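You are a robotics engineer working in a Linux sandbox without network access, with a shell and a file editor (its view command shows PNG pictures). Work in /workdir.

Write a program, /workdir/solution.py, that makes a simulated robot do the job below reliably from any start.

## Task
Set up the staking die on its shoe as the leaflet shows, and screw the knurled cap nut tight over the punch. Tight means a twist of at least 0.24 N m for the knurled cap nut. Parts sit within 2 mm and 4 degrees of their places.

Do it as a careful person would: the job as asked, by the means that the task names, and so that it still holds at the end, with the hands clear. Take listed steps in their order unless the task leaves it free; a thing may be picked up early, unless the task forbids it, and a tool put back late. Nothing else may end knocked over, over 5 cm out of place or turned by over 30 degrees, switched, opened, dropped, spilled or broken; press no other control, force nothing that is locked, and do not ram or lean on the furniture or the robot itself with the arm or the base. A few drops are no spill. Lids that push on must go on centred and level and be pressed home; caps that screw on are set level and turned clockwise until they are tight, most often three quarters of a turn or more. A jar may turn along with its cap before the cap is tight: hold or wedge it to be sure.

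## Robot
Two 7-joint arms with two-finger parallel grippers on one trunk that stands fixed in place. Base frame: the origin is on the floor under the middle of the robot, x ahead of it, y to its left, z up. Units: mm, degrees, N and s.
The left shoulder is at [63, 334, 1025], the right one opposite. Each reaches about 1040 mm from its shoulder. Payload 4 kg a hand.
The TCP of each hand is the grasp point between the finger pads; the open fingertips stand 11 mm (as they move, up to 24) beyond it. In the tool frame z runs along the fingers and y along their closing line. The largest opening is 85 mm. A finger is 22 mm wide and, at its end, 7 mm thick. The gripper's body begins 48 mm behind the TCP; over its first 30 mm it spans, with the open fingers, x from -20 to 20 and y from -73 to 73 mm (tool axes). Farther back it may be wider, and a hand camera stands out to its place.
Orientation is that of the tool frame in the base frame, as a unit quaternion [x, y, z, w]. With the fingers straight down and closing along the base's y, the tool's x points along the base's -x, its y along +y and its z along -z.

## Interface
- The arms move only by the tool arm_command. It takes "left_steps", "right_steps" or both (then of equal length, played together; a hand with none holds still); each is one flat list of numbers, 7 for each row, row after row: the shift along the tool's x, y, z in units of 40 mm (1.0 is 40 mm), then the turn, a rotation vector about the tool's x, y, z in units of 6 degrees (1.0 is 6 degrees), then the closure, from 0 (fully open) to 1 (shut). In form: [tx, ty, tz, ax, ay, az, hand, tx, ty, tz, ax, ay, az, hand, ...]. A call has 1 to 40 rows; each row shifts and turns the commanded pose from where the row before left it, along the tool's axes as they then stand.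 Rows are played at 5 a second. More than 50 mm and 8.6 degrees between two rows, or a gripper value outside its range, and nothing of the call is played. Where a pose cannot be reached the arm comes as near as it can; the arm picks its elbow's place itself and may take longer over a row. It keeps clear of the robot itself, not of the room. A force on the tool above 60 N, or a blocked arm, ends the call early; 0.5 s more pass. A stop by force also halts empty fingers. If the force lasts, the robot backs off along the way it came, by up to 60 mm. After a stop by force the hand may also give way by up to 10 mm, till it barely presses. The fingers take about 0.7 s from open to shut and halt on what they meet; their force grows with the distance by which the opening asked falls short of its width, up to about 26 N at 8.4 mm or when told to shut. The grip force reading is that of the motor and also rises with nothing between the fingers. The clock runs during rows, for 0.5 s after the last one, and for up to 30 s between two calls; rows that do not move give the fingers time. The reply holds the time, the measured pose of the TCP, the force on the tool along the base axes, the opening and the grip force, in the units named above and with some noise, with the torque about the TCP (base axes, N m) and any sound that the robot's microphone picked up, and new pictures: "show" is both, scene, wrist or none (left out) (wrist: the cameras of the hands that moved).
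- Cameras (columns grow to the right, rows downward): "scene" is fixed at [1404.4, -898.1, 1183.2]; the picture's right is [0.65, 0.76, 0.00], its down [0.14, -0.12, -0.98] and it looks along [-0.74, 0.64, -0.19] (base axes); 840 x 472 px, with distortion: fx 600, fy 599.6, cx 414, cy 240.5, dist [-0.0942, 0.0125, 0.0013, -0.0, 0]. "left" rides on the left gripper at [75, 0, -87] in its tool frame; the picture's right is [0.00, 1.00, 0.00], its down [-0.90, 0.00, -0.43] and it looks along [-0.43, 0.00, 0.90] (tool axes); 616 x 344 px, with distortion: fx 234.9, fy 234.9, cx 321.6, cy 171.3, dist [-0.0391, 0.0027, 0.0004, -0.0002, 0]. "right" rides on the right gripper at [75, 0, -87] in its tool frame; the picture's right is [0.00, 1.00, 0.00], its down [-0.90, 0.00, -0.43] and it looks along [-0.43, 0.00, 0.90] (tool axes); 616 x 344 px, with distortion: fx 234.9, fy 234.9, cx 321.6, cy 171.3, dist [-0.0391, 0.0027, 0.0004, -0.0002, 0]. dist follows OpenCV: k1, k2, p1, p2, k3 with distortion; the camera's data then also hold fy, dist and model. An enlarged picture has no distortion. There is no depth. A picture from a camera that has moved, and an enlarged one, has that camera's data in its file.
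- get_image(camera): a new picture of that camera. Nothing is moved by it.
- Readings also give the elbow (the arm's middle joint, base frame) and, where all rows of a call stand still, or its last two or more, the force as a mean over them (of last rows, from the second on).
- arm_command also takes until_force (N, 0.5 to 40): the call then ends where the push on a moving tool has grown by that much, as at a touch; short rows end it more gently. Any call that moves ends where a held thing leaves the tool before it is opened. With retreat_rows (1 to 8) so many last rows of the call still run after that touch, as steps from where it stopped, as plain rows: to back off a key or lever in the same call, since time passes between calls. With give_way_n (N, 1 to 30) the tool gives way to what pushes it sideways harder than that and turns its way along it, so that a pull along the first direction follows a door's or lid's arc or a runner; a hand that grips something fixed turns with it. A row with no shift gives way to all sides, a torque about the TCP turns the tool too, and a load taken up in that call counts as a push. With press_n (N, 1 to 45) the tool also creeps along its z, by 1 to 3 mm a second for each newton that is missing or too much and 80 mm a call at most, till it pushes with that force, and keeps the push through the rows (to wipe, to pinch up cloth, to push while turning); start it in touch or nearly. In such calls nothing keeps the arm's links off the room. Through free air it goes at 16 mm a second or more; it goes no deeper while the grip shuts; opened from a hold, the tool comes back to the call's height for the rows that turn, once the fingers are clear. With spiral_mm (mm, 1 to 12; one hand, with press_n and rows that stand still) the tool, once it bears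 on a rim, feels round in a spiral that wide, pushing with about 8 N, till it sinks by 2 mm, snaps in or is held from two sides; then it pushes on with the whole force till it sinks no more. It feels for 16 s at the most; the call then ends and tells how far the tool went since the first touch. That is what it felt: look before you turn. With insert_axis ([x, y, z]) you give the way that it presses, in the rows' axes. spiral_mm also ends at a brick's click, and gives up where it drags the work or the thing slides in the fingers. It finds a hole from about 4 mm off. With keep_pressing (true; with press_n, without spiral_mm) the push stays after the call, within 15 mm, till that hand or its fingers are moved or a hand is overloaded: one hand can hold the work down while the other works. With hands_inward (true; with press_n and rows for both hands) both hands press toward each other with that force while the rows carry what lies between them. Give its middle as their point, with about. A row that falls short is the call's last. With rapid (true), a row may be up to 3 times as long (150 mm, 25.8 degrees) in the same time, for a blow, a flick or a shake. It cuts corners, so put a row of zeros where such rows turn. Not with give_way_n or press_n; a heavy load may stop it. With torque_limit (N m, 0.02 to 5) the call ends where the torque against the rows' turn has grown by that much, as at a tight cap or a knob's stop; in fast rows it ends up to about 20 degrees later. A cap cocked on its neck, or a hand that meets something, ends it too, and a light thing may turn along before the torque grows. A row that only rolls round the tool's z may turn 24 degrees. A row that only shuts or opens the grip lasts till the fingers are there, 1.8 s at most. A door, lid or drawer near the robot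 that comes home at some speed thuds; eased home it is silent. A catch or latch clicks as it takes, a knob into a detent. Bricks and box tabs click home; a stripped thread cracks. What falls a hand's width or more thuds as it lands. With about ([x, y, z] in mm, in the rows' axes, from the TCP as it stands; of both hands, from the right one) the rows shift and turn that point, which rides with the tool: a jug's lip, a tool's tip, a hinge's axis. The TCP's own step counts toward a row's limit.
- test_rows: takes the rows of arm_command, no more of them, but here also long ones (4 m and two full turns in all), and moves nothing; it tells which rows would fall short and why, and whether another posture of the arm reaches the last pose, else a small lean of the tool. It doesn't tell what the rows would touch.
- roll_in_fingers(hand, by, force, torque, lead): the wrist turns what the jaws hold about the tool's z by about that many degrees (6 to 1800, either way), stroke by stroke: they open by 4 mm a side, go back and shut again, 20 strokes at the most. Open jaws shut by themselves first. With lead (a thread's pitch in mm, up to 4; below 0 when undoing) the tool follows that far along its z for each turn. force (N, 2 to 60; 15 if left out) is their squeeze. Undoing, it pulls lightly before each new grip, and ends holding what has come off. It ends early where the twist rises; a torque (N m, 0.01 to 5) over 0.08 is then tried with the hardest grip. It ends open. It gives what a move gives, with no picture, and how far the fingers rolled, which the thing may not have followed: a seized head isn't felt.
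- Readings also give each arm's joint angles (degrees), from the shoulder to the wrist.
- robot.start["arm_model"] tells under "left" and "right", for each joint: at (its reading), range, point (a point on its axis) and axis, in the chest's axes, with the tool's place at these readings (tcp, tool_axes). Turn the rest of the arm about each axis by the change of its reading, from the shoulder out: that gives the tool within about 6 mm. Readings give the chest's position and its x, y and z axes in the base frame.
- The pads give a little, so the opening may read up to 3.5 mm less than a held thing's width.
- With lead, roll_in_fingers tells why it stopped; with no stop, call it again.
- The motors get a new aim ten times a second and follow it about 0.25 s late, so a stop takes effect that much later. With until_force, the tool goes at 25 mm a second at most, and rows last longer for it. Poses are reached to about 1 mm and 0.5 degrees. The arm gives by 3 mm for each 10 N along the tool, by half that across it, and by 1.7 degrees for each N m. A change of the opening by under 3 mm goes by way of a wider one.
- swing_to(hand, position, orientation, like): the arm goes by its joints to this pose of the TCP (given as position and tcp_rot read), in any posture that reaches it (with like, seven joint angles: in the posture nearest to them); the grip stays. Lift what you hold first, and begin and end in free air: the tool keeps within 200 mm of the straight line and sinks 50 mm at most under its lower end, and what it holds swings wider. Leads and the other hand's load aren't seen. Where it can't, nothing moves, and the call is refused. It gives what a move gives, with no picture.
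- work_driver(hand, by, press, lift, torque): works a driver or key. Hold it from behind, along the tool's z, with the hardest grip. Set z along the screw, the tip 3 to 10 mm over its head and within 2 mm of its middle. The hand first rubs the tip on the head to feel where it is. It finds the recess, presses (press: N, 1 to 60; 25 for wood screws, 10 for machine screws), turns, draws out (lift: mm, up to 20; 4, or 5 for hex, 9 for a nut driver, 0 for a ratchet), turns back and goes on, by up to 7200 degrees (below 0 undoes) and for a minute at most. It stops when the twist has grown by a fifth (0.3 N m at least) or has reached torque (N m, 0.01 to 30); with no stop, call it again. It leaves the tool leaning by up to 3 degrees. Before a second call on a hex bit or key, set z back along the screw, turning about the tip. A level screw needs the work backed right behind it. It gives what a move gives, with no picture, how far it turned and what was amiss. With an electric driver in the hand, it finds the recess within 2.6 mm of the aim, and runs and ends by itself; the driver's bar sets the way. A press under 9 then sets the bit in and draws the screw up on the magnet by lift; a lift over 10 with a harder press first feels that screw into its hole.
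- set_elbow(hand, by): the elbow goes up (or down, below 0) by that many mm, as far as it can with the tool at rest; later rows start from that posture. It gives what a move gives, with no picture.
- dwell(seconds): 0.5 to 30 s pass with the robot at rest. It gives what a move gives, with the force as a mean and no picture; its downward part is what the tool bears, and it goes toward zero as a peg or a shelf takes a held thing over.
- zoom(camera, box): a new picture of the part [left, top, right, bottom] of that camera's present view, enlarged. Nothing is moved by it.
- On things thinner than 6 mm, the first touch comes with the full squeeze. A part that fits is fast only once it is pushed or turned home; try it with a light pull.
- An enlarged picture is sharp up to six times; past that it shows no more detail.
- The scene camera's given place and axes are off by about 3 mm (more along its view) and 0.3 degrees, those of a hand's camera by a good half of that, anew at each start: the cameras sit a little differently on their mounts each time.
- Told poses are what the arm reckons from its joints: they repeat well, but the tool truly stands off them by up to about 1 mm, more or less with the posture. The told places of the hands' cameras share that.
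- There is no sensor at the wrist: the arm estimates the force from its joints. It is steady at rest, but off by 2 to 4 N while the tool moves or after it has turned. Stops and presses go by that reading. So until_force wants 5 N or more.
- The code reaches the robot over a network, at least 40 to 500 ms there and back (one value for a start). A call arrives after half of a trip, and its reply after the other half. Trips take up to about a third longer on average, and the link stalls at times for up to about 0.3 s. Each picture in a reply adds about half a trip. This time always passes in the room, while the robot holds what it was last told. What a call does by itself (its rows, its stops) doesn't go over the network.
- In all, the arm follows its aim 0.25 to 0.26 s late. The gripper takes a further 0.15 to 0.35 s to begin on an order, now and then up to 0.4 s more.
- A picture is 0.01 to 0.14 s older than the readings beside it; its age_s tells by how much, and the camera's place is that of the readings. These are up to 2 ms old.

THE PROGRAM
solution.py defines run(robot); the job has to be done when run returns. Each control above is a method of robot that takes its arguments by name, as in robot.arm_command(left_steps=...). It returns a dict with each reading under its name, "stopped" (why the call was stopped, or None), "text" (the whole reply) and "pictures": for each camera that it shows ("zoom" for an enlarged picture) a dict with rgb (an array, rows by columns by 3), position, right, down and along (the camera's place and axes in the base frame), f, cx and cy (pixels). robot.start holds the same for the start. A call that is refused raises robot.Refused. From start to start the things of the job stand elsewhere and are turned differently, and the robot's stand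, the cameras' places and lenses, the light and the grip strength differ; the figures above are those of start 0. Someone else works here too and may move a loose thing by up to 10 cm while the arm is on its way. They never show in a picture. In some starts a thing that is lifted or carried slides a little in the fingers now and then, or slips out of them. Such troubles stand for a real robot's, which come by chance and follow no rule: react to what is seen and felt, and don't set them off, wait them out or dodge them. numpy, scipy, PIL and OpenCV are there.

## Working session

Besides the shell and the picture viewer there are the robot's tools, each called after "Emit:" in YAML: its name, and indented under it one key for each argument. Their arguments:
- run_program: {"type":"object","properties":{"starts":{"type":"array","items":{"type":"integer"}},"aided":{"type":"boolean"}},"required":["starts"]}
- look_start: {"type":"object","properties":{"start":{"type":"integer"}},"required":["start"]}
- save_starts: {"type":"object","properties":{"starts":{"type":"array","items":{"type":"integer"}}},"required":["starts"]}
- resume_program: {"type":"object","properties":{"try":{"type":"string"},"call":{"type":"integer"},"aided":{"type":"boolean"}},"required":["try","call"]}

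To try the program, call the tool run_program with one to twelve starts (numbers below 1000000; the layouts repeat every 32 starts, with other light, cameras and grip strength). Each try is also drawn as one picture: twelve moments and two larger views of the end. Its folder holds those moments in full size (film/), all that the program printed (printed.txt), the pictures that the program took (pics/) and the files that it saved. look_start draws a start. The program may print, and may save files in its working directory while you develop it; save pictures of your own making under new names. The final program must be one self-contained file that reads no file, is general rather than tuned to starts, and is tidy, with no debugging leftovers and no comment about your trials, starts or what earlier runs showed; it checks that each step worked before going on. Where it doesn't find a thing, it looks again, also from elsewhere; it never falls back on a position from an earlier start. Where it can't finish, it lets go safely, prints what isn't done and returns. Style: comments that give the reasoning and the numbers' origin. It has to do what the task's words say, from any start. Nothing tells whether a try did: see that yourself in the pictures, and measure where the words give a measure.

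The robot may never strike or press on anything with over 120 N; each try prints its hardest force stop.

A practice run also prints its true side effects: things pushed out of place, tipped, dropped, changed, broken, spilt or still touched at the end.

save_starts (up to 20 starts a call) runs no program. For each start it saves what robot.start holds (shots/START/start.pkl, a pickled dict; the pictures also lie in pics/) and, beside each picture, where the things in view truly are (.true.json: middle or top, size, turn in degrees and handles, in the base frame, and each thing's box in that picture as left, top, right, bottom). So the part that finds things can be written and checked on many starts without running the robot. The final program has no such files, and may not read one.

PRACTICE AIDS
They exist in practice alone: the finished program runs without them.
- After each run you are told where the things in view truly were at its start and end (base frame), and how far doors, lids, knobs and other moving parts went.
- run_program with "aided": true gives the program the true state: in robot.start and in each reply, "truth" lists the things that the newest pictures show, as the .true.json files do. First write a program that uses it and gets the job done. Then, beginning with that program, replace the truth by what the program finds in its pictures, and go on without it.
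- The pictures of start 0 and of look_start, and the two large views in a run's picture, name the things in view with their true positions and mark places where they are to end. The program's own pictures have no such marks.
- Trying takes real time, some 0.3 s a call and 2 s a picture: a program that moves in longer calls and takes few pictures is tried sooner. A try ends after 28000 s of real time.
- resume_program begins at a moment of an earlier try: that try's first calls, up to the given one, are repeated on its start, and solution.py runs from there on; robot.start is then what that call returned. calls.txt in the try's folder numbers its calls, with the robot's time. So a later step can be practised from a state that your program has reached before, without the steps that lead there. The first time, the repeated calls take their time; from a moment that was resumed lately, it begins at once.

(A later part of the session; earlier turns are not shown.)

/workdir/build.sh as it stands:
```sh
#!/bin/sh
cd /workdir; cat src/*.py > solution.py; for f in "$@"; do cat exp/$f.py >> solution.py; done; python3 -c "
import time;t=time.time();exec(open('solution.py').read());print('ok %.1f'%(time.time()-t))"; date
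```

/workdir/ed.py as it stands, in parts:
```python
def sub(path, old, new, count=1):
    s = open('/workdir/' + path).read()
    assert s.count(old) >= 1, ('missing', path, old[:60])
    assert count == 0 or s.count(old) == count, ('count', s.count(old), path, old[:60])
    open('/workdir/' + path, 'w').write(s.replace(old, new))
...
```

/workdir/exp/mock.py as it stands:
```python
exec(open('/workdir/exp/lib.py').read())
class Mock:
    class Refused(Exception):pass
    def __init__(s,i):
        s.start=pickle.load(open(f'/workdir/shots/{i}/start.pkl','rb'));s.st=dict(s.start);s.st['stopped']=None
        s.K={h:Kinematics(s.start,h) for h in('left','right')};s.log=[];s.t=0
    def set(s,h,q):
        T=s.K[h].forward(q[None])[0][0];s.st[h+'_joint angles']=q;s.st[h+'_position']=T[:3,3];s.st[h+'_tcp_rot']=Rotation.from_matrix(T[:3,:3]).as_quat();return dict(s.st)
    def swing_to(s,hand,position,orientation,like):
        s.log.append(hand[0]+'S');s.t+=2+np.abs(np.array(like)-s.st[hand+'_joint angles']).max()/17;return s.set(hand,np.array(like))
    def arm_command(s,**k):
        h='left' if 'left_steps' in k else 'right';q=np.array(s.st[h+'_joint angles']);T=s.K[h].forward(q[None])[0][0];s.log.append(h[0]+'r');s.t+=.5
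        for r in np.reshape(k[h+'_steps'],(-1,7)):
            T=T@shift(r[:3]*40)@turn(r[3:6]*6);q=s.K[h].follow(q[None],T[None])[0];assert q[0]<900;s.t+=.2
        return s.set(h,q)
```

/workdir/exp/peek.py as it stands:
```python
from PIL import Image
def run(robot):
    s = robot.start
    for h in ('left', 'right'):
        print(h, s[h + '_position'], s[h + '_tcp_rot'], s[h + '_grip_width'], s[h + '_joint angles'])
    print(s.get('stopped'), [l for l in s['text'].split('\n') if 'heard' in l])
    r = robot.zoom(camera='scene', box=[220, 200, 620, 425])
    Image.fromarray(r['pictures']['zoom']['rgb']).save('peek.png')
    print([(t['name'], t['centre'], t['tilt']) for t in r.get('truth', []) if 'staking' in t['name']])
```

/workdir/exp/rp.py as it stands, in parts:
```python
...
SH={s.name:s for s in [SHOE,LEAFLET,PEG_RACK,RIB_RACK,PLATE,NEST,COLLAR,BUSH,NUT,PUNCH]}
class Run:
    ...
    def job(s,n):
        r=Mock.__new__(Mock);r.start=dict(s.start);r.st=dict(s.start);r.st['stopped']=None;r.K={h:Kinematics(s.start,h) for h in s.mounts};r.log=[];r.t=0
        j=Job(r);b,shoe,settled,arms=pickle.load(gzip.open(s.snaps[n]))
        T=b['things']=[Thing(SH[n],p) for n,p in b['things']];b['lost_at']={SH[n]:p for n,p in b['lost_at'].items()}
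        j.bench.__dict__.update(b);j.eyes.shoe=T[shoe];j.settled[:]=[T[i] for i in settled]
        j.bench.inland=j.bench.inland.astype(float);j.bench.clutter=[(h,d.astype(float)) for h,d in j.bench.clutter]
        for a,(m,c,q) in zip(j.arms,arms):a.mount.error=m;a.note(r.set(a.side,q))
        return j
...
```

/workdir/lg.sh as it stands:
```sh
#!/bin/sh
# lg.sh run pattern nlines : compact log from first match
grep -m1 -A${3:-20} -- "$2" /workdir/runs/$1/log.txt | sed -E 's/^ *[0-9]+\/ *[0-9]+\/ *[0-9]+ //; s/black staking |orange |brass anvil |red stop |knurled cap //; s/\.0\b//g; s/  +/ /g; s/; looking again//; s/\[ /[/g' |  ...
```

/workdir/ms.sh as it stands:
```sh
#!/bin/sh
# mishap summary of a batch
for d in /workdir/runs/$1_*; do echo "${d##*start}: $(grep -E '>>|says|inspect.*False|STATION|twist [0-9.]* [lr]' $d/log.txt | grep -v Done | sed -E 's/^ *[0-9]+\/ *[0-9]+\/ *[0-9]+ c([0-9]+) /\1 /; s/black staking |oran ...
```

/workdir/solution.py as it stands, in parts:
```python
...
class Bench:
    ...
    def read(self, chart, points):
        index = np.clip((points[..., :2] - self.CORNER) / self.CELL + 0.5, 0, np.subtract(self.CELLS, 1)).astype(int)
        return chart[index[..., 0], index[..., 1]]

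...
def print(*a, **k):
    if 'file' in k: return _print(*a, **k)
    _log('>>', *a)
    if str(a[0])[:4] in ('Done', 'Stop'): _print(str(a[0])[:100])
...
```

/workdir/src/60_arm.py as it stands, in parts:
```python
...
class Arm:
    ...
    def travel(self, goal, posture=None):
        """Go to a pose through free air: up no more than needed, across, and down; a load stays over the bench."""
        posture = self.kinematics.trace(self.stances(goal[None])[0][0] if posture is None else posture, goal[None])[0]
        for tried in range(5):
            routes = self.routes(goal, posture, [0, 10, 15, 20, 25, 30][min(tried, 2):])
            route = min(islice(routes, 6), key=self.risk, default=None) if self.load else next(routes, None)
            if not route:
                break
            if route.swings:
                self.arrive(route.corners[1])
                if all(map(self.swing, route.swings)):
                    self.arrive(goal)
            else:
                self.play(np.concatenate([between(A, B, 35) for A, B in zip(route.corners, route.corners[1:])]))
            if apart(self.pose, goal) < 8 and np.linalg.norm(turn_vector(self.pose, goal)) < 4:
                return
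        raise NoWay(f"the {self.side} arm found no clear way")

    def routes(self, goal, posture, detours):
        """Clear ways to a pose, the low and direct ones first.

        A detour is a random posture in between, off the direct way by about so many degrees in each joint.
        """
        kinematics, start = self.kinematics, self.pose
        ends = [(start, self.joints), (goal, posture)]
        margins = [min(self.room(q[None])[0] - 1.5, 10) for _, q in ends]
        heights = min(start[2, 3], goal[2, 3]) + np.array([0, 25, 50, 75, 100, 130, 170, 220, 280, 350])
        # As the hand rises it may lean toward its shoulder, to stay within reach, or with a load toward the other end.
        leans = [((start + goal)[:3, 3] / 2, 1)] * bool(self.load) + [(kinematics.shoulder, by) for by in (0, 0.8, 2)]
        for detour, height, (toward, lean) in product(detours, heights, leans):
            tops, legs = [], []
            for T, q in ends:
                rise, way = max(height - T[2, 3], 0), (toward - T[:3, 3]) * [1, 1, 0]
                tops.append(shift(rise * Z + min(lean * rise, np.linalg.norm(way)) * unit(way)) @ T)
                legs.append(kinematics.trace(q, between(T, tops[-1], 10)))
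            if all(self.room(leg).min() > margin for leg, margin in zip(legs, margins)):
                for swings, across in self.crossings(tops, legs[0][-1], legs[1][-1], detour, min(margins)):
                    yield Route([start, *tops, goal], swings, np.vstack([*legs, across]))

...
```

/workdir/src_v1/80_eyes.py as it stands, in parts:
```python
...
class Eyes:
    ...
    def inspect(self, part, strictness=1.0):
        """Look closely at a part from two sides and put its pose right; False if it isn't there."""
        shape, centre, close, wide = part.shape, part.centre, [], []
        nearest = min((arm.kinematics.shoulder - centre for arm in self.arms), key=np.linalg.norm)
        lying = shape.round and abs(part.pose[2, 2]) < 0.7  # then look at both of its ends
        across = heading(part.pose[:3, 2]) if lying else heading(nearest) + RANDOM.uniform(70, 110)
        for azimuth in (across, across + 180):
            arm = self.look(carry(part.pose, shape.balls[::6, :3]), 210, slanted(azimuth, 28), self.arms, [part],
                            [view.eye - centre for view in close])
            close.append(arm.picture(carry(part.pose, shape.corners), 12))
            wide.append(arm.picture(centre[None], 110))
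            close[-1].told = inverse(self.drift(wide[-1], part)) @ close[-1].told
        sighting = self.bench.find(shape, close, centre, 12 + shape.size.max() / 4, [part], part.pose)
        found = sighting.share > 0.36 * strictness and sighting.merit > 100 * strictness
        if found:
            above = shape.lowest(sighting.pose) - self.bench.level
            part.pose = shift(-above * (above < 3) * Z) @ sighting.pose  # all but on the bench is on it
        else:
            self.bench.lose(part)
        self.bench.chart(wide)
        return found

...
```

Emit:
run_program:
  starts: [444,459,461,456,478,463,458,484,480,469,472,468]
  aided: true

```text
start 444: the program ran to its end; ended at 1060 s after 555 calls; force stops 0; side effects: none; picture: runs/045_start444/film.png
truly, at the start (base frame, mm): brass anvil bush middle [505.0, 242.0, 752.0], turned 114.0 degrees; orange nest plate middle [315.0, 33.0, 759.0], turned -3.0 degrees; punch plate middle [350.0, 175.0, 768.0], turned 90.0 degrees; black staking punch middle [410.0, 171.0, 747.0], turned 13.0 degrees; red stop collar middle [526.0, 90.0, 760.0], turned 168.0 degrees; red stop collar middle [450.0, 3.0, 760.0], turned -36.0 degrees; knurled cap nut middle [580.0, 18.0, 752.0], turned 59.0 degrees; leaflet middle [479.0, 473.0, 873.0], turned -2.0 degrees
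truly, at the end (base frame, mm): brass anvil bush middle [515.0, 155.0, 760.0], turned 108.0 degrees; orange nest plate middle [515.0, 155.0, 768.0], turned 0.0 degrees; punch plate middle [515.0, 155.0, 814.0], turned 0.0 degrees; black staking punch middle [515.0, 155.0, 807.0], turned -34.0 degrees; red stop collar middle [577.0, 155.0, 780.0], turned 158.0 degrees; red stop collar middle [453.0, 155.0, 780.0], turned -46.0 degrees; knurled cap nut middle [515.0, 155.0, 830.0], turned 53.0 degrees; leaflet middle [479.0, 473.0, 873.0], turned -2.0 degrees
Done: the die is set up, and the cap nut is home and stands a twist of 0.55 N m.

start 459: the program ran to its end; ended at 835 s after 450 calls; force stops 0; side effects: none; picture: runs/045_start459/film.png
truly, at the start (base frame, mm): brass anvil bush middle [739.0, 71.0, 752.0], turned -17.0 degrees; orange nest plate middle [453.0, -67.0, 748.0], turned -115.0 degrees; punch plate middle [516.0, 171.0, 766.0], turned 175.0 degrees; black staking punch middle [761.0, -152.0, 747.0], turned 54.0 degrees; red stop collar middle [608.0, -201.0, 774.0], turned 66.0 degrees; red stop collar middle [519.0, -171.0, 760.0], turned 102.0 degrees; knurled cap nut middle [658.0, 78.0, 752.0], turned -111.0 degrees
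truly, at the end (base frame, mm): brass anvil bush middle [580.0, -7.0, 760.0], turned -50.0 degrees; orange nest plate middle [580.0, -7.0, 768.0], turned -45.0 degrees; punch plate middle [580.0, -7.0, 814.0], turned 135.0 degrees; black staking punch middle [580.0, -7.0, 807.0], turned 167.0 degrees; red stop collar middle [624.0, -51.0, 780.0], turned 64.0 degrees; red stop collar middle [536.0, 37.0, 780.0], turned 133.0 degrees; knurled cap nut middle [580.0, -7.0, 830.0], turned -145.0 degrees
Done: the die is set up, and the cap nut is home and stands a twist of 0.53 N m.

start 461: the program ran to its end; ended at 872 s after 452 calls; force stops 0; side effects: none; picture: runs/045_start461/film.png
truly, at the start (base frame, mm): brass anvil bush middle [547.0, 303.0, 752.0], turned -46.0 degrees; orange nest plate middle [567.0, -35.0, 748.0], turned -162.0 degrees; punch plate middle [351.0, 226.0, 767.0], turned -107.0 degrees; black staking punch middle [448.0, 273.0, 747.0], turned -44.0 degrees; red stop collar middle [548.0, 222.0, 760.0], turned -62.0 degrees; red stop collar middle [643.0, 292.0, 760.0], turned 102.0 degrees; knurled cap nut middle [583.0, 42.0, 752.0], turned 98.0 degrees; leaflet middle [532.0, 459.0, 873.0], turned -2.0 degrees
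truly, at the end (base frame, mm): brass anvil bush middle [515.0, 155.0, 760.0], turned -53.0 degrees; orange nest plate middle [515.0, 155.0, 768.0], turned 180.0 degrees; punch plate middle [515.0, 155.0, 814.0], turned 180.0 degrees; black staking punch middle [515.0, 155.0, 807.0], turned -175.0 degrees; red stop collar middle [577.0, 155.0, 780.0], turned -84.0 degrees; red stop collar middle [453.0, 155.0, 780.0], turned 158.0 degrees; knurled cap nut middle [515.0, 155.0, 830.0], turned 82.0 degrees; leaflet middle [532.0, 459.0, 873.0], turned -2.0 degrees
Done: the die is set up, and the cap nut is home and stands a twist of 0.61 N m.

start 456: the program ran to its end; ended at 980 s after 516 calls; force stops 0; side effects: none; picture: runs/045_start456/film.png
truly, at the start (base frame, mm): brass anvil bush middle [637.0, 66.0, 752.0], turned -162.0 degrees; orange nest plate middle [428.0, -99.0, 748.0], turned 103.0 degrees; punch plate middle [412.0, 91.0, 767.0], turned 94.0 degrees; black staking punch middle [865.0, -136.0, 747.0], turned 103.0 degrees; red stop collar middle [768.0, -153.0, 760.0], turned -84.0 degrees; red stop collar middle [542.0, -180.0, 760.0], turned 165.0 degrees; knurled cap nut middle [692.0, -80.0, 766.0], turned 113.0 degrees; leaflet middle [775.0, 225.0, 873.0], turned -39.0 degrees; scorched impeller middle [787.0, -313.0, 756.0], turned -45.0 degrees
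truly, at the end (base frame, mm): brass anvil bush middle [580.0, -7.0, 760.0], turned -172.0 degrees; orange nest plate middle [580.0, -7.0, 768.0], turned 135.0 degrees; punch plate middle [580.0, -7.0, 814.0], turned 135.0 degrees; red stop collar middle [536.0, 37.0, 780.0], turned -87.0 degrees; red stop collar middle [624.0, -51.0, 780.0], turned 164.0 degrees; knurled cap nut middle [580.0, -7.0, 830.0], turned 102.0 degrees
Done: the die is set up, and the cap nut is home and stands a twist of 0.50 N m.

start 478: the program ran to its end; ended at 1075 s after 512 calls; force stops 0; side effects: none; picture: runs/045_start478/film.png
truly, at the start (base frame, mm): brass anvil bush middle [808.0, 81.0, 752.0], turned 134.0 degrees; orange nest plate middle [548.0, -93.0, 748.0], turned 90.0 degrees; punch plate middle [433.0, 34.0, 765.0], turned -102.0 degrees; black staking punch middle [479.0, 166.0, 747.0], turned 58.0 degrees; red stop collar middle [461.0, -119.0, 760.0], turned -166.0 degrees; red stop collar middle [719.0, 208.0, 754.0], turned -179.0 degrees; knurled cap nut middle [574.0, 166.0, 752.0], turned -111.0 degrees; leaflet middle [592.0, 371.0, 873.0], turned 2.0 degrees
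truly, at the end (base frame, mm): brass anvil bush middle [565.0, 55.0, 760.0], turned -170.0 degrees; orange nest plate middle [565.0, 55.0, 768.0], turned -180.0 degrees; punch plate middle [565.0, 55.0, 814.0], turned 180.0 degrees; black staking punch middle [566.0, 55.0, 807.0], turned 162.0 degrees; red stop collar middle [627.0, 55.0, 780.0], turned -155.0 degrees; red stop collar middle [503.0, 55.0, 780.0], turned -50.0 degrees; knurled cap nut middle [565.0, 55.0, 830.0], turned -153.0 degrees
Done: the die is set up, and the cap nut is home and stands a twist of 0.43 N m.

start 463: the program ran to its end; ended at 908 s after 493 calls; force stops 0; side effects: none; picture: runs/045_start463/film.png
truly, at the start (base frame, mm): brass anvil bush middle [668.0, -215.0, 753.0], turned -126.0 degrees; orange nest plate middle [556.0, -243.0, 762.0], turned -108.0 degrees; punch plate middle [613.0, 146.0, 758.0], turned -46.0 degrees; black staking punch middle [472.0, -59.0, 747.0], turned -4.0 degrees; red stop collar middle [540.0, -122.0, 760.0], turned 55.0 degrees; red stop collar middle [597.0, -137.0, 760.0], turned -77.0 degrees; knurled cap nut middle [659.0, -109.0, 766.0], turned 125.0 degrees
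truly, at the end (base frame, mm): brass anvil bush middle [580.0, -7.0, 760.0], turned -86.0 degrees; orange nest plate middle [580.0, -7.0, 768.0], turned -45.0 degrees; punch plate middle [580.0, -7.0, 814.0], turned -45.0 degrees; black staking punch middle [580.0, -7.0, 807.0], turned 117.0 degrees; red stop collar middle [536.0, 37.0, 780.0], turned 81.0 degrees; red stop collar middle [624.0, -51.0, 780.0], turned -85.0 degrees; knurled cap nut middle [580.0, -7.0, 830.0], turned 106.0 degrees
Done: the die is set up, and the cap nut is home and stands a twist of 0.62 N m.

start 458: the program ran to its end; ended at 883 s after 489 calls; force stops 0; side effects: none; picture: runs/045_start458/film.png
truly, at the start (base frame, mm): brass anvil bush middle [579.0, 77.0, 752.0], turned -109.0 degrees; orange nest plate middle [472.0, 62.0, 759.0], turned 154.0 degrees; punch plate middle [526.0, 274.0, 758.0], turned 0.0 degrees; black staking punch middle [889.0, 137.0, 747.0], turned -63.0 degrees; red stop collar middle [775.0, 148.0, 774.0], turned -108.0 degrees; red stop collar middle [696.0, -13.0, 760.0], turned 102.0 degrees; knurled cap nut middle [686.0, 69.0, 752.0], turned 33.0 degrees; leaflet middle [605.0, 450.0, 873.0], turned -7.0 degrees
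truly, at the end (base frame, mm): brass anvil bush middle [615.0, 155.0, 760.0], turned -112.0 degrees; orange nest plate middle [615.0, 155.0, 768.0], turned 180.0 degrees; punch plate middle [615.0, 155.0, 814.0], turned 0.0 degrees; black staking punch middle [615.0, 155.0, 807.0], turned -174.0 degrees; red stop collar middle [677.0, 155.0, 780.0], turned -93.0 degrees; red stop collar middle [553.0, 155.0, 780.0], turned 46.0 degrees; knurled cap nut middle [615.0, 155.0, 830.0], turned 28.0 degrees
Done: the die is set up, and the cap nut is home and stands a twist of 0.47 N m.

start 484: the program ran to its end; ended at 874 s after 452 calls; force stops 0; side effects: none; picture: runs/045_start484/film.png
truly, at the start (base frame, mm): brass anvil bush middle [680.0, -10.0, 752.0], turned -138.0 degrees; orange nest plate middle [389.0, 57.0, 752.0], turned -78.0 degrees; punch plate middle [532.0, 261.0, 758.0], turned -26.0 degrees; black staking punch middle [566.0, 57.0, 747.0], turned -131.0 degrees; red stop collar middle [655.0, 55.0, 760.0], turned -100.0 degrees; red stop collar middle [857.0, 72.0, 760.0], turned 27.0 degrees; knurled cap nut middle [808.0, -64.0, 758.0], turned 1.0 degrees; leaflet middle [605.0, 436.0, 873.0], turned 2.0 degrees
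truly, at the end (base frame, mm): brass anvil bush middle [615.0, 155.0, 760.0], turned -109.0 degrees; orange nest plate middle [615.0, 155.0, 768.0], turned 0.0 degrees; punch plate middle [615.0, 155.0, 814.0], turned 0.0 degrees; black staking punch middle [615.0, 155.0, 807.0], turned -170.0 degrees; red stop collar middle [553.0, 155.0, 780.0], turned -69.0 degrees; red stop collar middle [677.0, 155.0, 780.0], turned -19.0 degrees; knurled cap nut middle [615.0, 155.0, 830.0], turned -5.0 degrees
Done: the die is set up, and the cap nut is home and stands a twist of 0.50 N m.

start 480: the program ran to its end; ended at 924 s after 505 calls; force stops 0; side effects: none; picture: runs/045_start480/film.png
truly, at the start (base frame, mm): brass anvil bush middle [549.0, 258.0, 752.0], turned -163.0 degrees; orange nest plate middle [321.0, -37.0, 755.0], turned -13.0 degrees; punch plate middle [333.0, 151.0, 768.0], turned 45.0 degrees; black staking punch middle [613.0, 55.0, 747.0], turned -178.0 degrees; red stop collar middle [533.0, -15.0, 760.0], turned 144.0 degrees; red stop collar middle [449.0, 228.0, 760.0], turned -69.0 degrees; knurled cap nut middle [441.0, 291.0, 752.0], turned 42.0 degrees; leaflet middle [490.0, 457.0, 873.0], turned 2.0 degrees
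truly, at the end (base frame, mm): brass anvil bush middle [515.0, 155.0, 760.0], turned 171.0 degrees; orange nest plate middle [515.0, 155.0, 768.0], turned 0.0 degrees; punch plate middle [515.0, 155.0, 814.0], turned 0.0 degrees; black staking punch middle [515.0, 155.0, 807.0], turned -161.0 degrees; red stop collar middle [577.0, 155.0, 780.0], turned -82.0 degrees; red stop collar middle [453.0, 155.0, 780.0], turned -90.0 degrees; knurled cap nut middle [515.0, 155.0, 830.0], turned 3.0 degrees; leaflet middle [490.0, 457.0, 873.0], turned 2.0 degrees
Done: the die is set up, and the cap nut is home and stands a twist of 0.52 N m.

start 469: the program ran to its end; ended at 923 s after 448 calls; force stops 0; side effects: none; picture: runs/045_start469/film.png
truly, at the start (base frame, mm): brass anvil bush middle [651.0, -93.0, 753.0], turned 36.0 degrees; orange nest plate middle [364.0, -42.0, 758.0], turned -66.0 degrees; punch plate middle [513.0, 128.0, 767.0], turned -19.0 degrees; black staking punch middle [678.0, -291.0, 747.0], turned -55.0 degrees; red stop collar middle [407.0, -150.0, 760.0], turned 48.0 degrees; red stop collar middle [498.0, -129.0, 760.0], turned 133.0 degrees; knurled cap nut middle [531.0, -184.0, 758.0], turned 48.0 degrees; scorched impeller middle [787.0, -313.0, 756.0], turned -45.0 degrees
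truly, at the end (base frame, mm): brass anvil bush middle [580.0, -7.0, 760.0], turned 33.0 degrees; orange nest plate middle [580.0, -7.0, 768.0], turned -45.0 degrees; punch plate middle [580.0, -7.0, 814.0], turned -45.0 degrees; black staking punch middle [580.0, -7.0, 807.0], turned -172.0 degrees; red stop collar middle [624.0, -51.0, 780.0], turned 89.0 degrees; red stop collar middle [536.0, 36.0, 780.0], turned 155.0 degrees; knurled cap nut middle [580.0, -7.0, 830.0], turned 9.0 degrees
Done: the die is set up, and the cap nut is home and stands a twist of 0.66 N m.

start 472: the program ran to its end; ended at 1035 s after 530 calls; force stops 0; side effects: none; picture: runs/045_start472/film.png
truly, at the start (base frame, mm): brass anvil bush middle [741.0, 12.0, 752.0], turned 118.0 degrees; orange nest plate middle [568.0, -71.0, 748.0], turned 124.0 degrees; punch plate middle [332.0, 106.0, 766.0], turned 132.0 degrees; black staking punch middle [681.0, -113.0, 747.0], turned -77.0 degrees; red stop collar middle [454.0, -4.0, 760.0], turned -71.0 degrees; red stop collar middle [745.0, 152.0, 754.0], turned 89.0 degrees; knurled cap nut middle [748.0, -88.0, 752.0], turned -108.0 degrees; leaflet middle [596.0, 349.0, 873.0], turned 3.0 degrees
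truly, at the end (base frame, mm): brass anvil bush middle [515.0, 105.0, 760.0], turned 165.0 degrees; orange nest plate middle [515.0, 105.0, 768.0], turned -180.0 degrees; punch plate middle [515.0, 105.0, 814.0], turned 180.0 degrees; black staking punch middle [516.0, 105.0, 807.0], turned -92.0 degrees; red stop collar middle [453.0, 105.0, 780.0], turned -78.0 degrees; red stop collar middle [577.0, 105.0, 780.0], turned -21.0 degrees; knurled cap nut middle [515.0, 105.0, 830.0], turned -137.0 degrees
Done: the die is set up, and the cap nut is home and stands a twist of 0.54 N m.

start 468: the program ran to its end; ended at 859 s after 469 calls; force stops 0; side effects: none; picture: runs/045_start468/film.png
truly, at the start (base frame, mm): brass anvil bush middle [636.0, 225.0, 752.0], turned -113.0 degrees; orange nest plate middle [509.0, -118.0, 748.0], turned -97.0 degrees; punch plate middle [337.0, 38.0, 758.0], turned -109.0 degrees; black staking punch middle [597.0, -131.0, 747.0], turned 104.0 degrees; red stop collar middle [722.0, 198.0, 760.0], turned 160.0 degrees; red stop collar middle [587.0, -76.0, 760.0], turned -138.0 degrees; knurled cap nut middle [825.0, 150.0, 752.0], turned 171.0 degrees; leaflet middle [652.0, 361.0, 873.0], turned -1.0 degrees
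truly, at the end (base frame, mm): brass anvil bush middle [565.0, 55.0, 760.0], turned -141.0 degrees; orange nest plate middle [565.0, 55.0, 768.0], turned -180.0 degrees; punch plate middle [170.0, -67.0, 63.0], turned 70.0 degrees; black staking punch middle [597.0, -131.0, 747.0], turned 104.0 degrees; red stop collar middle [503.0, 55.0, 780.0], turned 90.0 degrees; red stop collar middle [627.0, 56.0, 780.0], turned -128.0 degrees; knurled cap nut middle [825.0, 150.0, 752.0], turned 171.0 degrees
Stopped, as the punch plate would not go into its place. Not done: punch plate, black staking punch,
```

```bash
cd /workdir; ./ms.sh 045; ./lg.sh 045_start468 "inspect punch plate" 45 210
```

```text
444: 72 bush: nohold;81 no bush;2x 214 collar: slip;323 ST;543 twist 0.55 left [32.0];
456: 232 ST;239 punch: slip;255 ST;263 punch: slip;279 ST;506 twist 0.50 right [30.0];
458: 240 punch: slip;256 ST;478 twist 0.47 left [23.0];
459: 439 twist 0.53 right [31.0];
461: 441 twist 0.61 left [32.0];
463: 2x 270 no nut;483 twist 0.62 right [35.0];
468: 74 bush: slip;85 no bush;143   says ['heard: thud'];143 nest: slip;272   says ['heard: thud'];272 plate: slip;3x 288 no plate;12x 365 plate: noroom;461 ST;467 plate: moved;467 Stopped, as the plate would not go into its place. Not d;
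469: 438 twist 0.66 right [34.0];
472: 2x 111 nest: slip;309   says ['heard: thud'];309 punch: slip;519 twist 0.54 left [31.0];
478: 150   says ['heard: thud'];150 collar: slip;318 nut: moved;327 no nut;501 twist 0.43 left [24.0];
480: 71 bush: nohold;80 no bush;168 collar: slip;494 twist 0.52 left [32.0];
484: 442 twist 0.50 left [28.0];
c264 inspect punch plate True [337.9 38.6 758.2] y-109 t5.7 0.77/1320 0.77/1320 [([337, 38, 758], 6)]
c264 plan left cost 2.8 w52 lean 18 th 15 
c270 took 51.9 last look 0.73/597
c272 says ['heard: thud']
c272 >> punch plate: it slipped out of the fingers
c280 add punch plate [220. 182. 785.3] y89 t66.4 0.21/97 0.23/96
c288 inspect punch plate False [220. 182. 785.3] y89 t66.4 0.06/-139 [([170, -67, 63], 138)]
c322 add punch plate [1014.4 407.3 709.8] y-29 t74.1 0.40/385 0.41/350
c331 inspect punch plate False [1014.4 407.3 709.8] y-29 t74.1 0.02/-211 [([170, -67, 63], 138)]
c337 add punch plate none 0.25/193 0.22/80
c343 add punch plate [425.7 -45.7 755.7] y-87 t158.3 0.44/242 0.36/201
c351 inspect punch plate False [425.7 -45.7 755.7] y-87 t158.3 0.22/124 0.22/124 [([170, -67, 63], 138)]
c357 add punch plate [760.2 272.9 771.5] y90 t84.1 0.38/402 0.36/375
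c365 inspect punch plate True [756.8 292.2 755. ] y179 t4 0.55/292 0.55/292 [([170, -67, 63], 138)]
c365 NUDGE punch plate
c365 >> punch plate: the fingers find no room to take or push it
c373 inspect punch plate True [760.2 291.6 755.3] y179 t4.5 0.39/412 0.54/289 [([170, -67, 63], 138)]
c373 NUDGE punch plate
c373 >> punch plate: the fingers find no room to take or push it
c381 inspect punch plate True [765.2 291.4 755.3] y179 t4.4 0.59/319 0.54/289 [([170, -67, 63], 138)]
c381 NUDGE punch plate
c381 >> punch plate: the fingers find no room to take or push it
c389 inspect punch plate True [772.7 291.3 755.2] y179 t4.4 0.60/329 0.54/289 [([170, -67, 63], 138)]
c389 NUDGE punch plate
c389 >> punch plate: the fingers find no room to take or push it
c397 inspect punch plate True [773.4 291.3 755.3] y179 t4.5 0.60/326 0.54/290 [([170, -67, 63], 138)]
c397 NUDGE punch plate
c397 >> punch plate: the fingers find no room to take or push it
c405 inspect punch plate True [774.8 291.4 755.3] y179 t4.5 0.55/294 0.54/289 [([170, -67, 63], 138)]
c405 NUDGE punch plate
c405 >> punch plate: the fingers find no room to take or push it
c413 inspect punch plate True [774.5 291.4 755.4] y-1 t4.6 0.55/294 0.55/294 [([170, -67, 63], 138)]
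c413 NUDGE punch plate
c413 >> punch plate: the fingers find no room to take or push it
c421 inspect punch plate True [774.9 291.4 755.6] y-1 t5.1 0.55/292 0.30/256 [([170, -67, 63], 138)]
c421 NUDGE punch plate
c421 >> punch plate: the fingers find no room to take or push it
c429 inspect punch plate True [773. 291.4 755.5] y-1 t4.9 0.41/349 0.56/298 [([170, -67, 63], 138)]
c429 NUDGE punch plate
c429 >> punch plate: the fingers find no room to take or push it
c437 inspect punch plate True [774.5 291.4 755.6] y-1 t5.1 0.55/293 0.54/288 [([170, -67, 63], 138)]
c437 NUDGE punch plate
c437 >> punch plate: the fingers find no room to take or push it
c445 inspect punch plate True [773.9 291.3 755.5] y-1 t5 0.55/296 0.30/161 [([170, -67, 63], 138)]
c445 NUDGE punch plate
```

View /workdir/runs/045_start468/film.png

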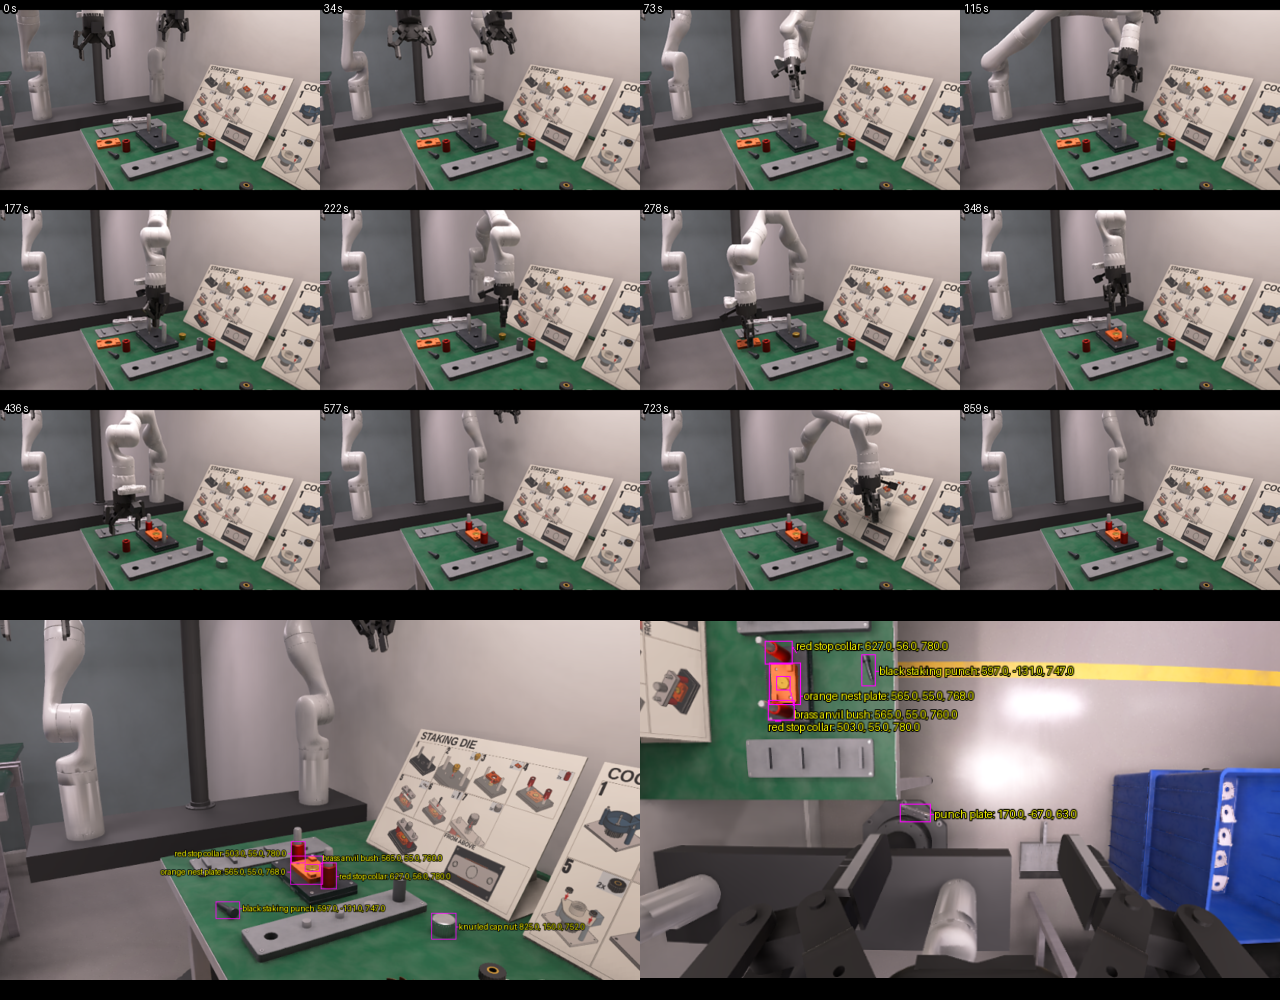

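```bash
cd /workdir && sed -n '268,274p' runs/045_start468/calls.txt | tr '\n' ';'; export OMP_NUM_THREADS=1; python3 - <<'EOF'
exec(open('/workdir/exp/rp.py').read())
r=Run('045_start468'); j=r.job(264)
for n,side,q,T,poses,q2,T2 in r.rows:
    if 269<=n<=273: print(n,side,T[:3,3],T2[:3,3],len(poses),poses[-1][:3,3],j.bench.read(j.bench.inland,T2[:3,3])); 
    if n==272: print(poses[:,:3,3]); print(T[:3,:3]); print(poses[-1][:3,:3])
EOF
cp exp/peek.py solution.py; sed -i "s/'staking' in/'punch plate' in/" solution.py
```

```text
268 495.9 s zoom;269 499.6 s arm_command;270 502.1 s arm_command;271 503.8 s arm_command;272 506.8 s arm_command;273 508.4 s arm_command;274 512.1 s swing_to;269 left [327.3  22.6 812.5] [335.1  34.2 769.3] 15 [335.03  33.87 769.69] 40.0
270 left [335.1  34.2 769.3] [335.1  34.1 769.8] 2 [335.1  34.2 769.3] 40.0
271 left [335.1  34.1 769.8] [335.7  33.4 799.2] 6 [335.03  33.87 799.69] 40.0
272 left [335.7  33.4 799.2] [434.9  42.6 900.4] 5 [435.28  42.56 899.2 ] 140.0
[[355.62  35.23 819.2 ]
 [375.53  37.06 839.2 ]
 [395.45  38.89 859.2 ]
 [415.36  40.73 879.2 ]
 [435.28  42.56 899.2 ]]
[[-0.29 -0.94  0.18]
 [-0.91  0.33  0.25]
 [-0.29 -0.09 -0.95]]
[[-0.29 -0.94  0.18]
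 [-0.91  0.33  0.25]
 [-0.29 -0.09 -0.95]]
273 left [434.9  42.6 900.4] [434.8  42.6 900.4] 2 [434.9  42.6 900.4] 140.0
```

Emit:
resume_program:
  try: "045_start468"
  call: 271
  aided: true

```text
start 468: the program ran to its end; ended at 504 s after 1 calls; force stops 0; side effects: die plate is still touched; picture: runs/046_start468/film.png
truly, at the start (base frame, mm): brass anvil bush middle [636.0, 225.0, 752.0], turned -113.0 degrees; orange nest plate middle [509.0, -118.0, 748.0], turned -97.0 degrees; punch plate middle [337.0, 38.0, 758.0], turned -109.0 degrees; black staking punch middle [597.0, -131.0, 747.0], turned 104.0 degrees; red stop collar middle [722.0, 198.0, 760.0], turned 160.0 degrees; red stop collar middle [587.0, -76.0, 760.0], turned -138.0 degrees; knurled cap nut middle [825.0, 150.0, 752.0], turned 171.0 degrees; leaflet middle [652.0, 361.0, 873.0], turned -1.0 degrees
truly, at the end (base frame, mm): brass anvil bush middle [565.0, 55.0, 760.0], turned -141.0 degrees; orange nest plate middle [565.0, 55.0, 768.0], turned -180.0 degrees; punch plate middle [338.0, 37.0, 788.0], turned -110.0 degrees; black staking punch middle [597.0, -131.0, 747.0], turned 104.0 degrees; red stop collar middle [503.0, 55.0, 780.0], turned 90.0 degrees; red stop collar middle [627.0, 56.0, 780.0], turned -128.0 degrees; knurled cap nut middle [825.0, 150.0, 752.0], turned 171.0 degrees; leaflet middle [652.0, 361.0, 873.0], turned -1.0 degrees
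left [335.7, 33.5, 799.3] [-0.575, 0.803, 0.048, 0.148] 51.9 [41.3, 41.7, -27.1, 107.7, 44.1, 52.4, 12.0]
right [320.2, -369.9, 1209.9] [0.985, 0.001, 0.172, -0.002] 85.2 [-14.1, -19.9, 0.7, 95.1, -4.9, 85.7, 14.4]
None []
[('punch plate', [338.0, 38.0, 788.0], 6)]
```

```bash
cd /workdir && export OMP_NUM_THREADS=1; python3 - <<'EOF'
exec(open('/workdir/exp/rp.py').read())
import ast,collections
D=collections.defaultdict(list)
for f in sorted(glob.glob('/workdir/runs/0[34]*/log.txt')):
    for l in open(f):
        m=re.search(r'c(\d+) inspect (.*?) (True|False) \[([^]]*)\] y\S+ t(\S+) (\S+)/(\S+) .*?(\[\(.*|\[\])$',l)
        if not m: continue
        c=np.array(m[4].split(),float); tr=ast.literal_eval(m[8]); e=min([np.linalg.norm(c-t[0]) for t in tr]+[999])
        D[m[2]].append((f.split('/')[-2].replace('_start',':'),int(m[1]),m[3][0],float(m[6]),float(m[7]),e,float(m[5])))
for k,v in D.items():
    s=SH[k]; L=len(s.rims)*s.step
    tp=sorted([x for x in v if x[5]<4 and x[2]=='T'],key=lambda x:x[4]); fp=sorted([x for x in v if x[5]>=4],key=lambda x:-x[4]); fn=[x for x in v if x[5]<4 and x[2]=='F']
    print(k,'L %.0f'%L,len(tp),'low',[(x[3],int(x[4]),int(x[6])) for x in tp[:5]],'med',tp[len(tp)//2][4])
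    print('   FP',[(x[0],x[1],x[2],x[3],int(x[4]),int(x[5])) for x in fp[:3]]); print('   FN',[(x[0],x[1],x[3],int(x[4])) for x in fn])
EOF
./lg.sh 045_start463 "inspect knurled" 9 190;  ./lg.sh 040_start430 "inspect black" 10 190
```

```text
brass anvil bush L 456 133 low [(0.39, 148, 0), (0.5, 207, 0), (0.51, 216, 0), (0.52, 218, 0), (0.54, 230, 0)] med 298.0
   FP [('045:468', 85, 'F', 0.11, -5, 104), ('032:404', 69, 'F', 0.08, -20, 76), ('034:416', 110, 'F', 0.05, -29, 74)]
   FN []
orange nest plate L 1017 150 low [(0.47, 468, 90), (0.54, 638, 14), (0.6, 697, 0), (0.72, 779, 179), (0.61, 788, 0)] med 949.0
   FP [('033:398', 27, 'F', 0.24, 121, 40), ('032:398', 98, 'F', 0.1, -22, 112), ('040:438', 148, 'F', 0.06, -28, 75)]
   FN []
red stop collar L 560 265 low [(0.56, 298, 90), (0.57, 307, 89), (0.58, 315, 90), (0.58, 318, 179), (0.58, 318, 90)] med 404.0
   FP [('045:472', 254, 'T', 0.68, 388, 109), ('037:425', 157, 'F', 0.15, 14, 109), ('037:427', 156, 'F', 0.11, 1, 133)]
   FN []
punch plate L 1271 142 low [(0.72, 966, 0), (0.65, 971, 0), (0.78, 979, 0), (0.67, 987, 0), (0.73, 999, 0)] med 1243.0
   FP [('045:468', 373, 'T', 0.39, 412, 977), ('045:468', 461, 'T', 0.36, 353, 999), ('045:468', 429, 'T', 0.41, 349, 985)]
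   FN []
black staking punch L 264 162 low [(0.32, 104, 84), (0.52, 136, 0), (0.54, 142, 0), (0.59, 155, 0), (0.59, 155, 0)] med 221.0
   FP [('032:406', 497, 'F', 0.38, 141, 4), ('032:406', 409, 'F', 0.34, 117, 16), ('032:406', 277, 'T', 0.45, 108, 7)]
   FN [('032:406', 331, 0.33, 109), ('032:406', 365, 0.32, 107), ('032:406', 385, 0.41, 159), ('032:406', 441, 0.4, 154), ('032:406', 475, 0.36, 125), ('032:406', 487, 0.37, 135)]
knurled cap nut L 470 200 low [(0.4, 176, 90), (0.41, 178, 90), (0.45, 213, 0), (0.45, 215, 0), (0.46, 223, 0)] med 338.0
   FP [('032:391', 266, 'T', 0.63, 339, 4), ('045:463', 284, 'F', 0.28, 70, 228), ('032:390', 238, 'F', 0.08, -27, 82)]
   FN []
c270 inspect nut False [614.2 148.4 758.1] y-12 t165.4 0.02/-70 0.01/-82 [([659, -109, 766], 0)]
c276 add nut [743.6 102.8 748.6] y-138 t94.2 0.39/100 0.40/97
c284 inspect nut False [743.6 102.8 748.6] y-138 t94.2 0.28/70 0.29/64 [([659, -109, 766], 0)]
c318 add nut [659.4 -108.9 766.1] y137 t0.4 0.41/237 0.40/234
c326 inspect nut True [659.5 -108.8 766.1] y115 t0.5 0.51/261 0.51/258 [([659, -109, 766], 0)]
c326 plan right cost 0.3 w36 lean 1 th 0 
c332 took 35.6 last look 0.43/114
c336 load shift [0.9 -0.1 -1.1] turn [-0. 1.2 0. ] [579.3 -6.6 860.7] y130 t1.2 0.41/103 0.41/102 [([580, -7, 860], 1)]
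c337 drift [-0.5 -0.1 -0.2] [0.1 -0.1 0. ] 0.31/584
c339 creep short 2.6 [-0.2 -0.9 5. ]
c233 inspect punch False [444.3 -51.8 749. ] y-0 t89.3 0.21/42 0.21/41 [([710, -95, 753], 97)]
c239 add punch [314.5 -182.9 766.4] y96 t99.4 0.29/49 0.28/49
c247 inspect punch False [314.5 -182.9 766.4] y96 t99.4 0.10/-19 0.10/-25 [([710, -95, 753], 97)]
c281 add punch [455. 35.5 749.2] y-0 t89.8 0.38/168 0.31/159
c289 inspect punch False [455. 35.5 749.2] y-0 t89.8 0.21/41 0.21/41 [([710, -95, 753], 97)]
c295 add punch [709.4 -95.3 752.5] y172 t97.3 0.36/126 0.35/120
c303 inspect punch True [709.3 -95.1 752.9] y172 t97.7 0.56/247 0.55/245 [([710, -95, 753], 97)]
c303 plan right cost 1.3 w18 lean 15 th 82 
c310 took 18 last look 0.53/126
c317 load shift [0.4 -0.6 -0.1] turn [-0. -0.5 0.1] [615.3 54.6 866.6] y-71 t0.8 0.57/122 0.57/122 [([615, 55, 867], 1)]
c318 drift [0.9 -0.6 -0.1] [-0.1 -0. 0.3] 0.29/391
```

```bash
cd /workdir && ./lg.sh 045_start472 "c254 " 4 200; python3 - <<'EOF'
from ed import *
sub('src/80_eyes.py','''        found = sighting.share > 0.36 * strictness and sighting.merit > 100 * strictness
''','''        # Long straight edges abound on the bench, so a plate has to show more than a round part.
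        least = 100 * strictness if shape.round else len(shape.rims) * shape.step / 3
        found = sighting.share > 0.36 * strictness and sighting.merit > least
''')
sub('src/60_arm.py','''        # As the hand rises it may lean toward its shoulder, to stay within reach, or with a load toward the other end.
        leans = [((start + goal)[:3, 3] / 2, 1)] * bool(self.load) + [(kinematics.shoulder, by) for by in (0, 0.8, 2)]
''','''        # The way up may slant onward, which keeps a load low, or toward the shoulder, to stay within reach.
        leans = [((start + 3 * goal)[:3, 3] / 4, 2), ((start + goal)[:3, 3] / 2, 1)] if self.load else []
        leans += [(kinematics.shoulder, lean) for lean in (0, 0.8, 2)]
''')
sub('src/60_arm.py','islice(routes, 6)','islice(routes, 8)')
EOF
export OMP_NUM_THREADS=1; time python3 exp/carry.py v4 034 037 040 | head -16
```

```text
c254 drift [0.2 -0.2 0.4] [0. 0. 0.] 0.38/920
c254 inspect collar True [453.5 104. 779.8] y-53 t0.1 0.68/388 0.68/386 [([454, -4, 760], 0), ([577, 106, 780], 180)]
c262 inspect punch plate True [332.5 105.5 767. ] y-48 t5.3 0.72/1193 0.72/1192 [([332, 106, 766], 5)]
c262 plan right cost 0.3 w52 lean 5 th 0 
c268 took 52 last look 0.63/488
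298 fail 0
black staking punch  n 52 risk 0.037 hmax 149 time 13.1 cpu 1.25/1.7  off 0
brass anvil bush     n 41 risk 0.002 hmax 74 time 4.5 cpu 0.58/1.4  off 0
knurled cap nut      n 41 risk 0.009 hmax 129 time 4.4 cpu 1.00/1.3  off 0
orange nest plate    n 40 risk 0.074 hmax 123 time 8.1 cpu 1.26/2.3  off 0
punch plate          n 41 risk 0.013 hmax 124 time 6.1 cpu 0.85/1.1  off 0
red stop collar      n 83 risk 0.010 hmax 122 time 5.1 cpu 0.99/1.7  off 0
                     n298 risk 0.023 hmax 122 time 6.9 cpu 1.00/2.3  off 0
420 99  nest plate risk 0.28 h 132 in 44/44 t 10.8 rSSr 1.4
416 292 aking punch risk 0.28 h 157 in 80/148 t 13.7 rSSr 1.4
438 130  nest plate risk 0.23 h 108 in 24/24 t 3.5 r 2.1
439 98  nest plate risk 0.21 h 131 in 36/36 t 6.9 rSr 1.2
415 106  nest plate risk 0.19 h 112 in 52/52 t 9.5 rSr 1.0
418 101  nest plate risk 0.15 h 111 in 56/56 t 11.4 rSSr 1.1
425 103  nest plate risk 0.15 h 110 in 48/48 t 9.4 rSSr 1.3
411 101  nest plate risk 0.15 h 113 in 62/62 t 8.7 rSr 1.1
real	2m38.894s
user	5m1.545s
sys	0m1.446s
```

```bash
cd /workdir && ./build.sh dev; awk 'length>120{print FILENAME": "FNR}' src/*.py; df -h /workdir | tail -1
```

```text
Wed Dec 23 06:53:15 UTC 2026
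/dev/vda        252G  6.9G   75G   9% /
```

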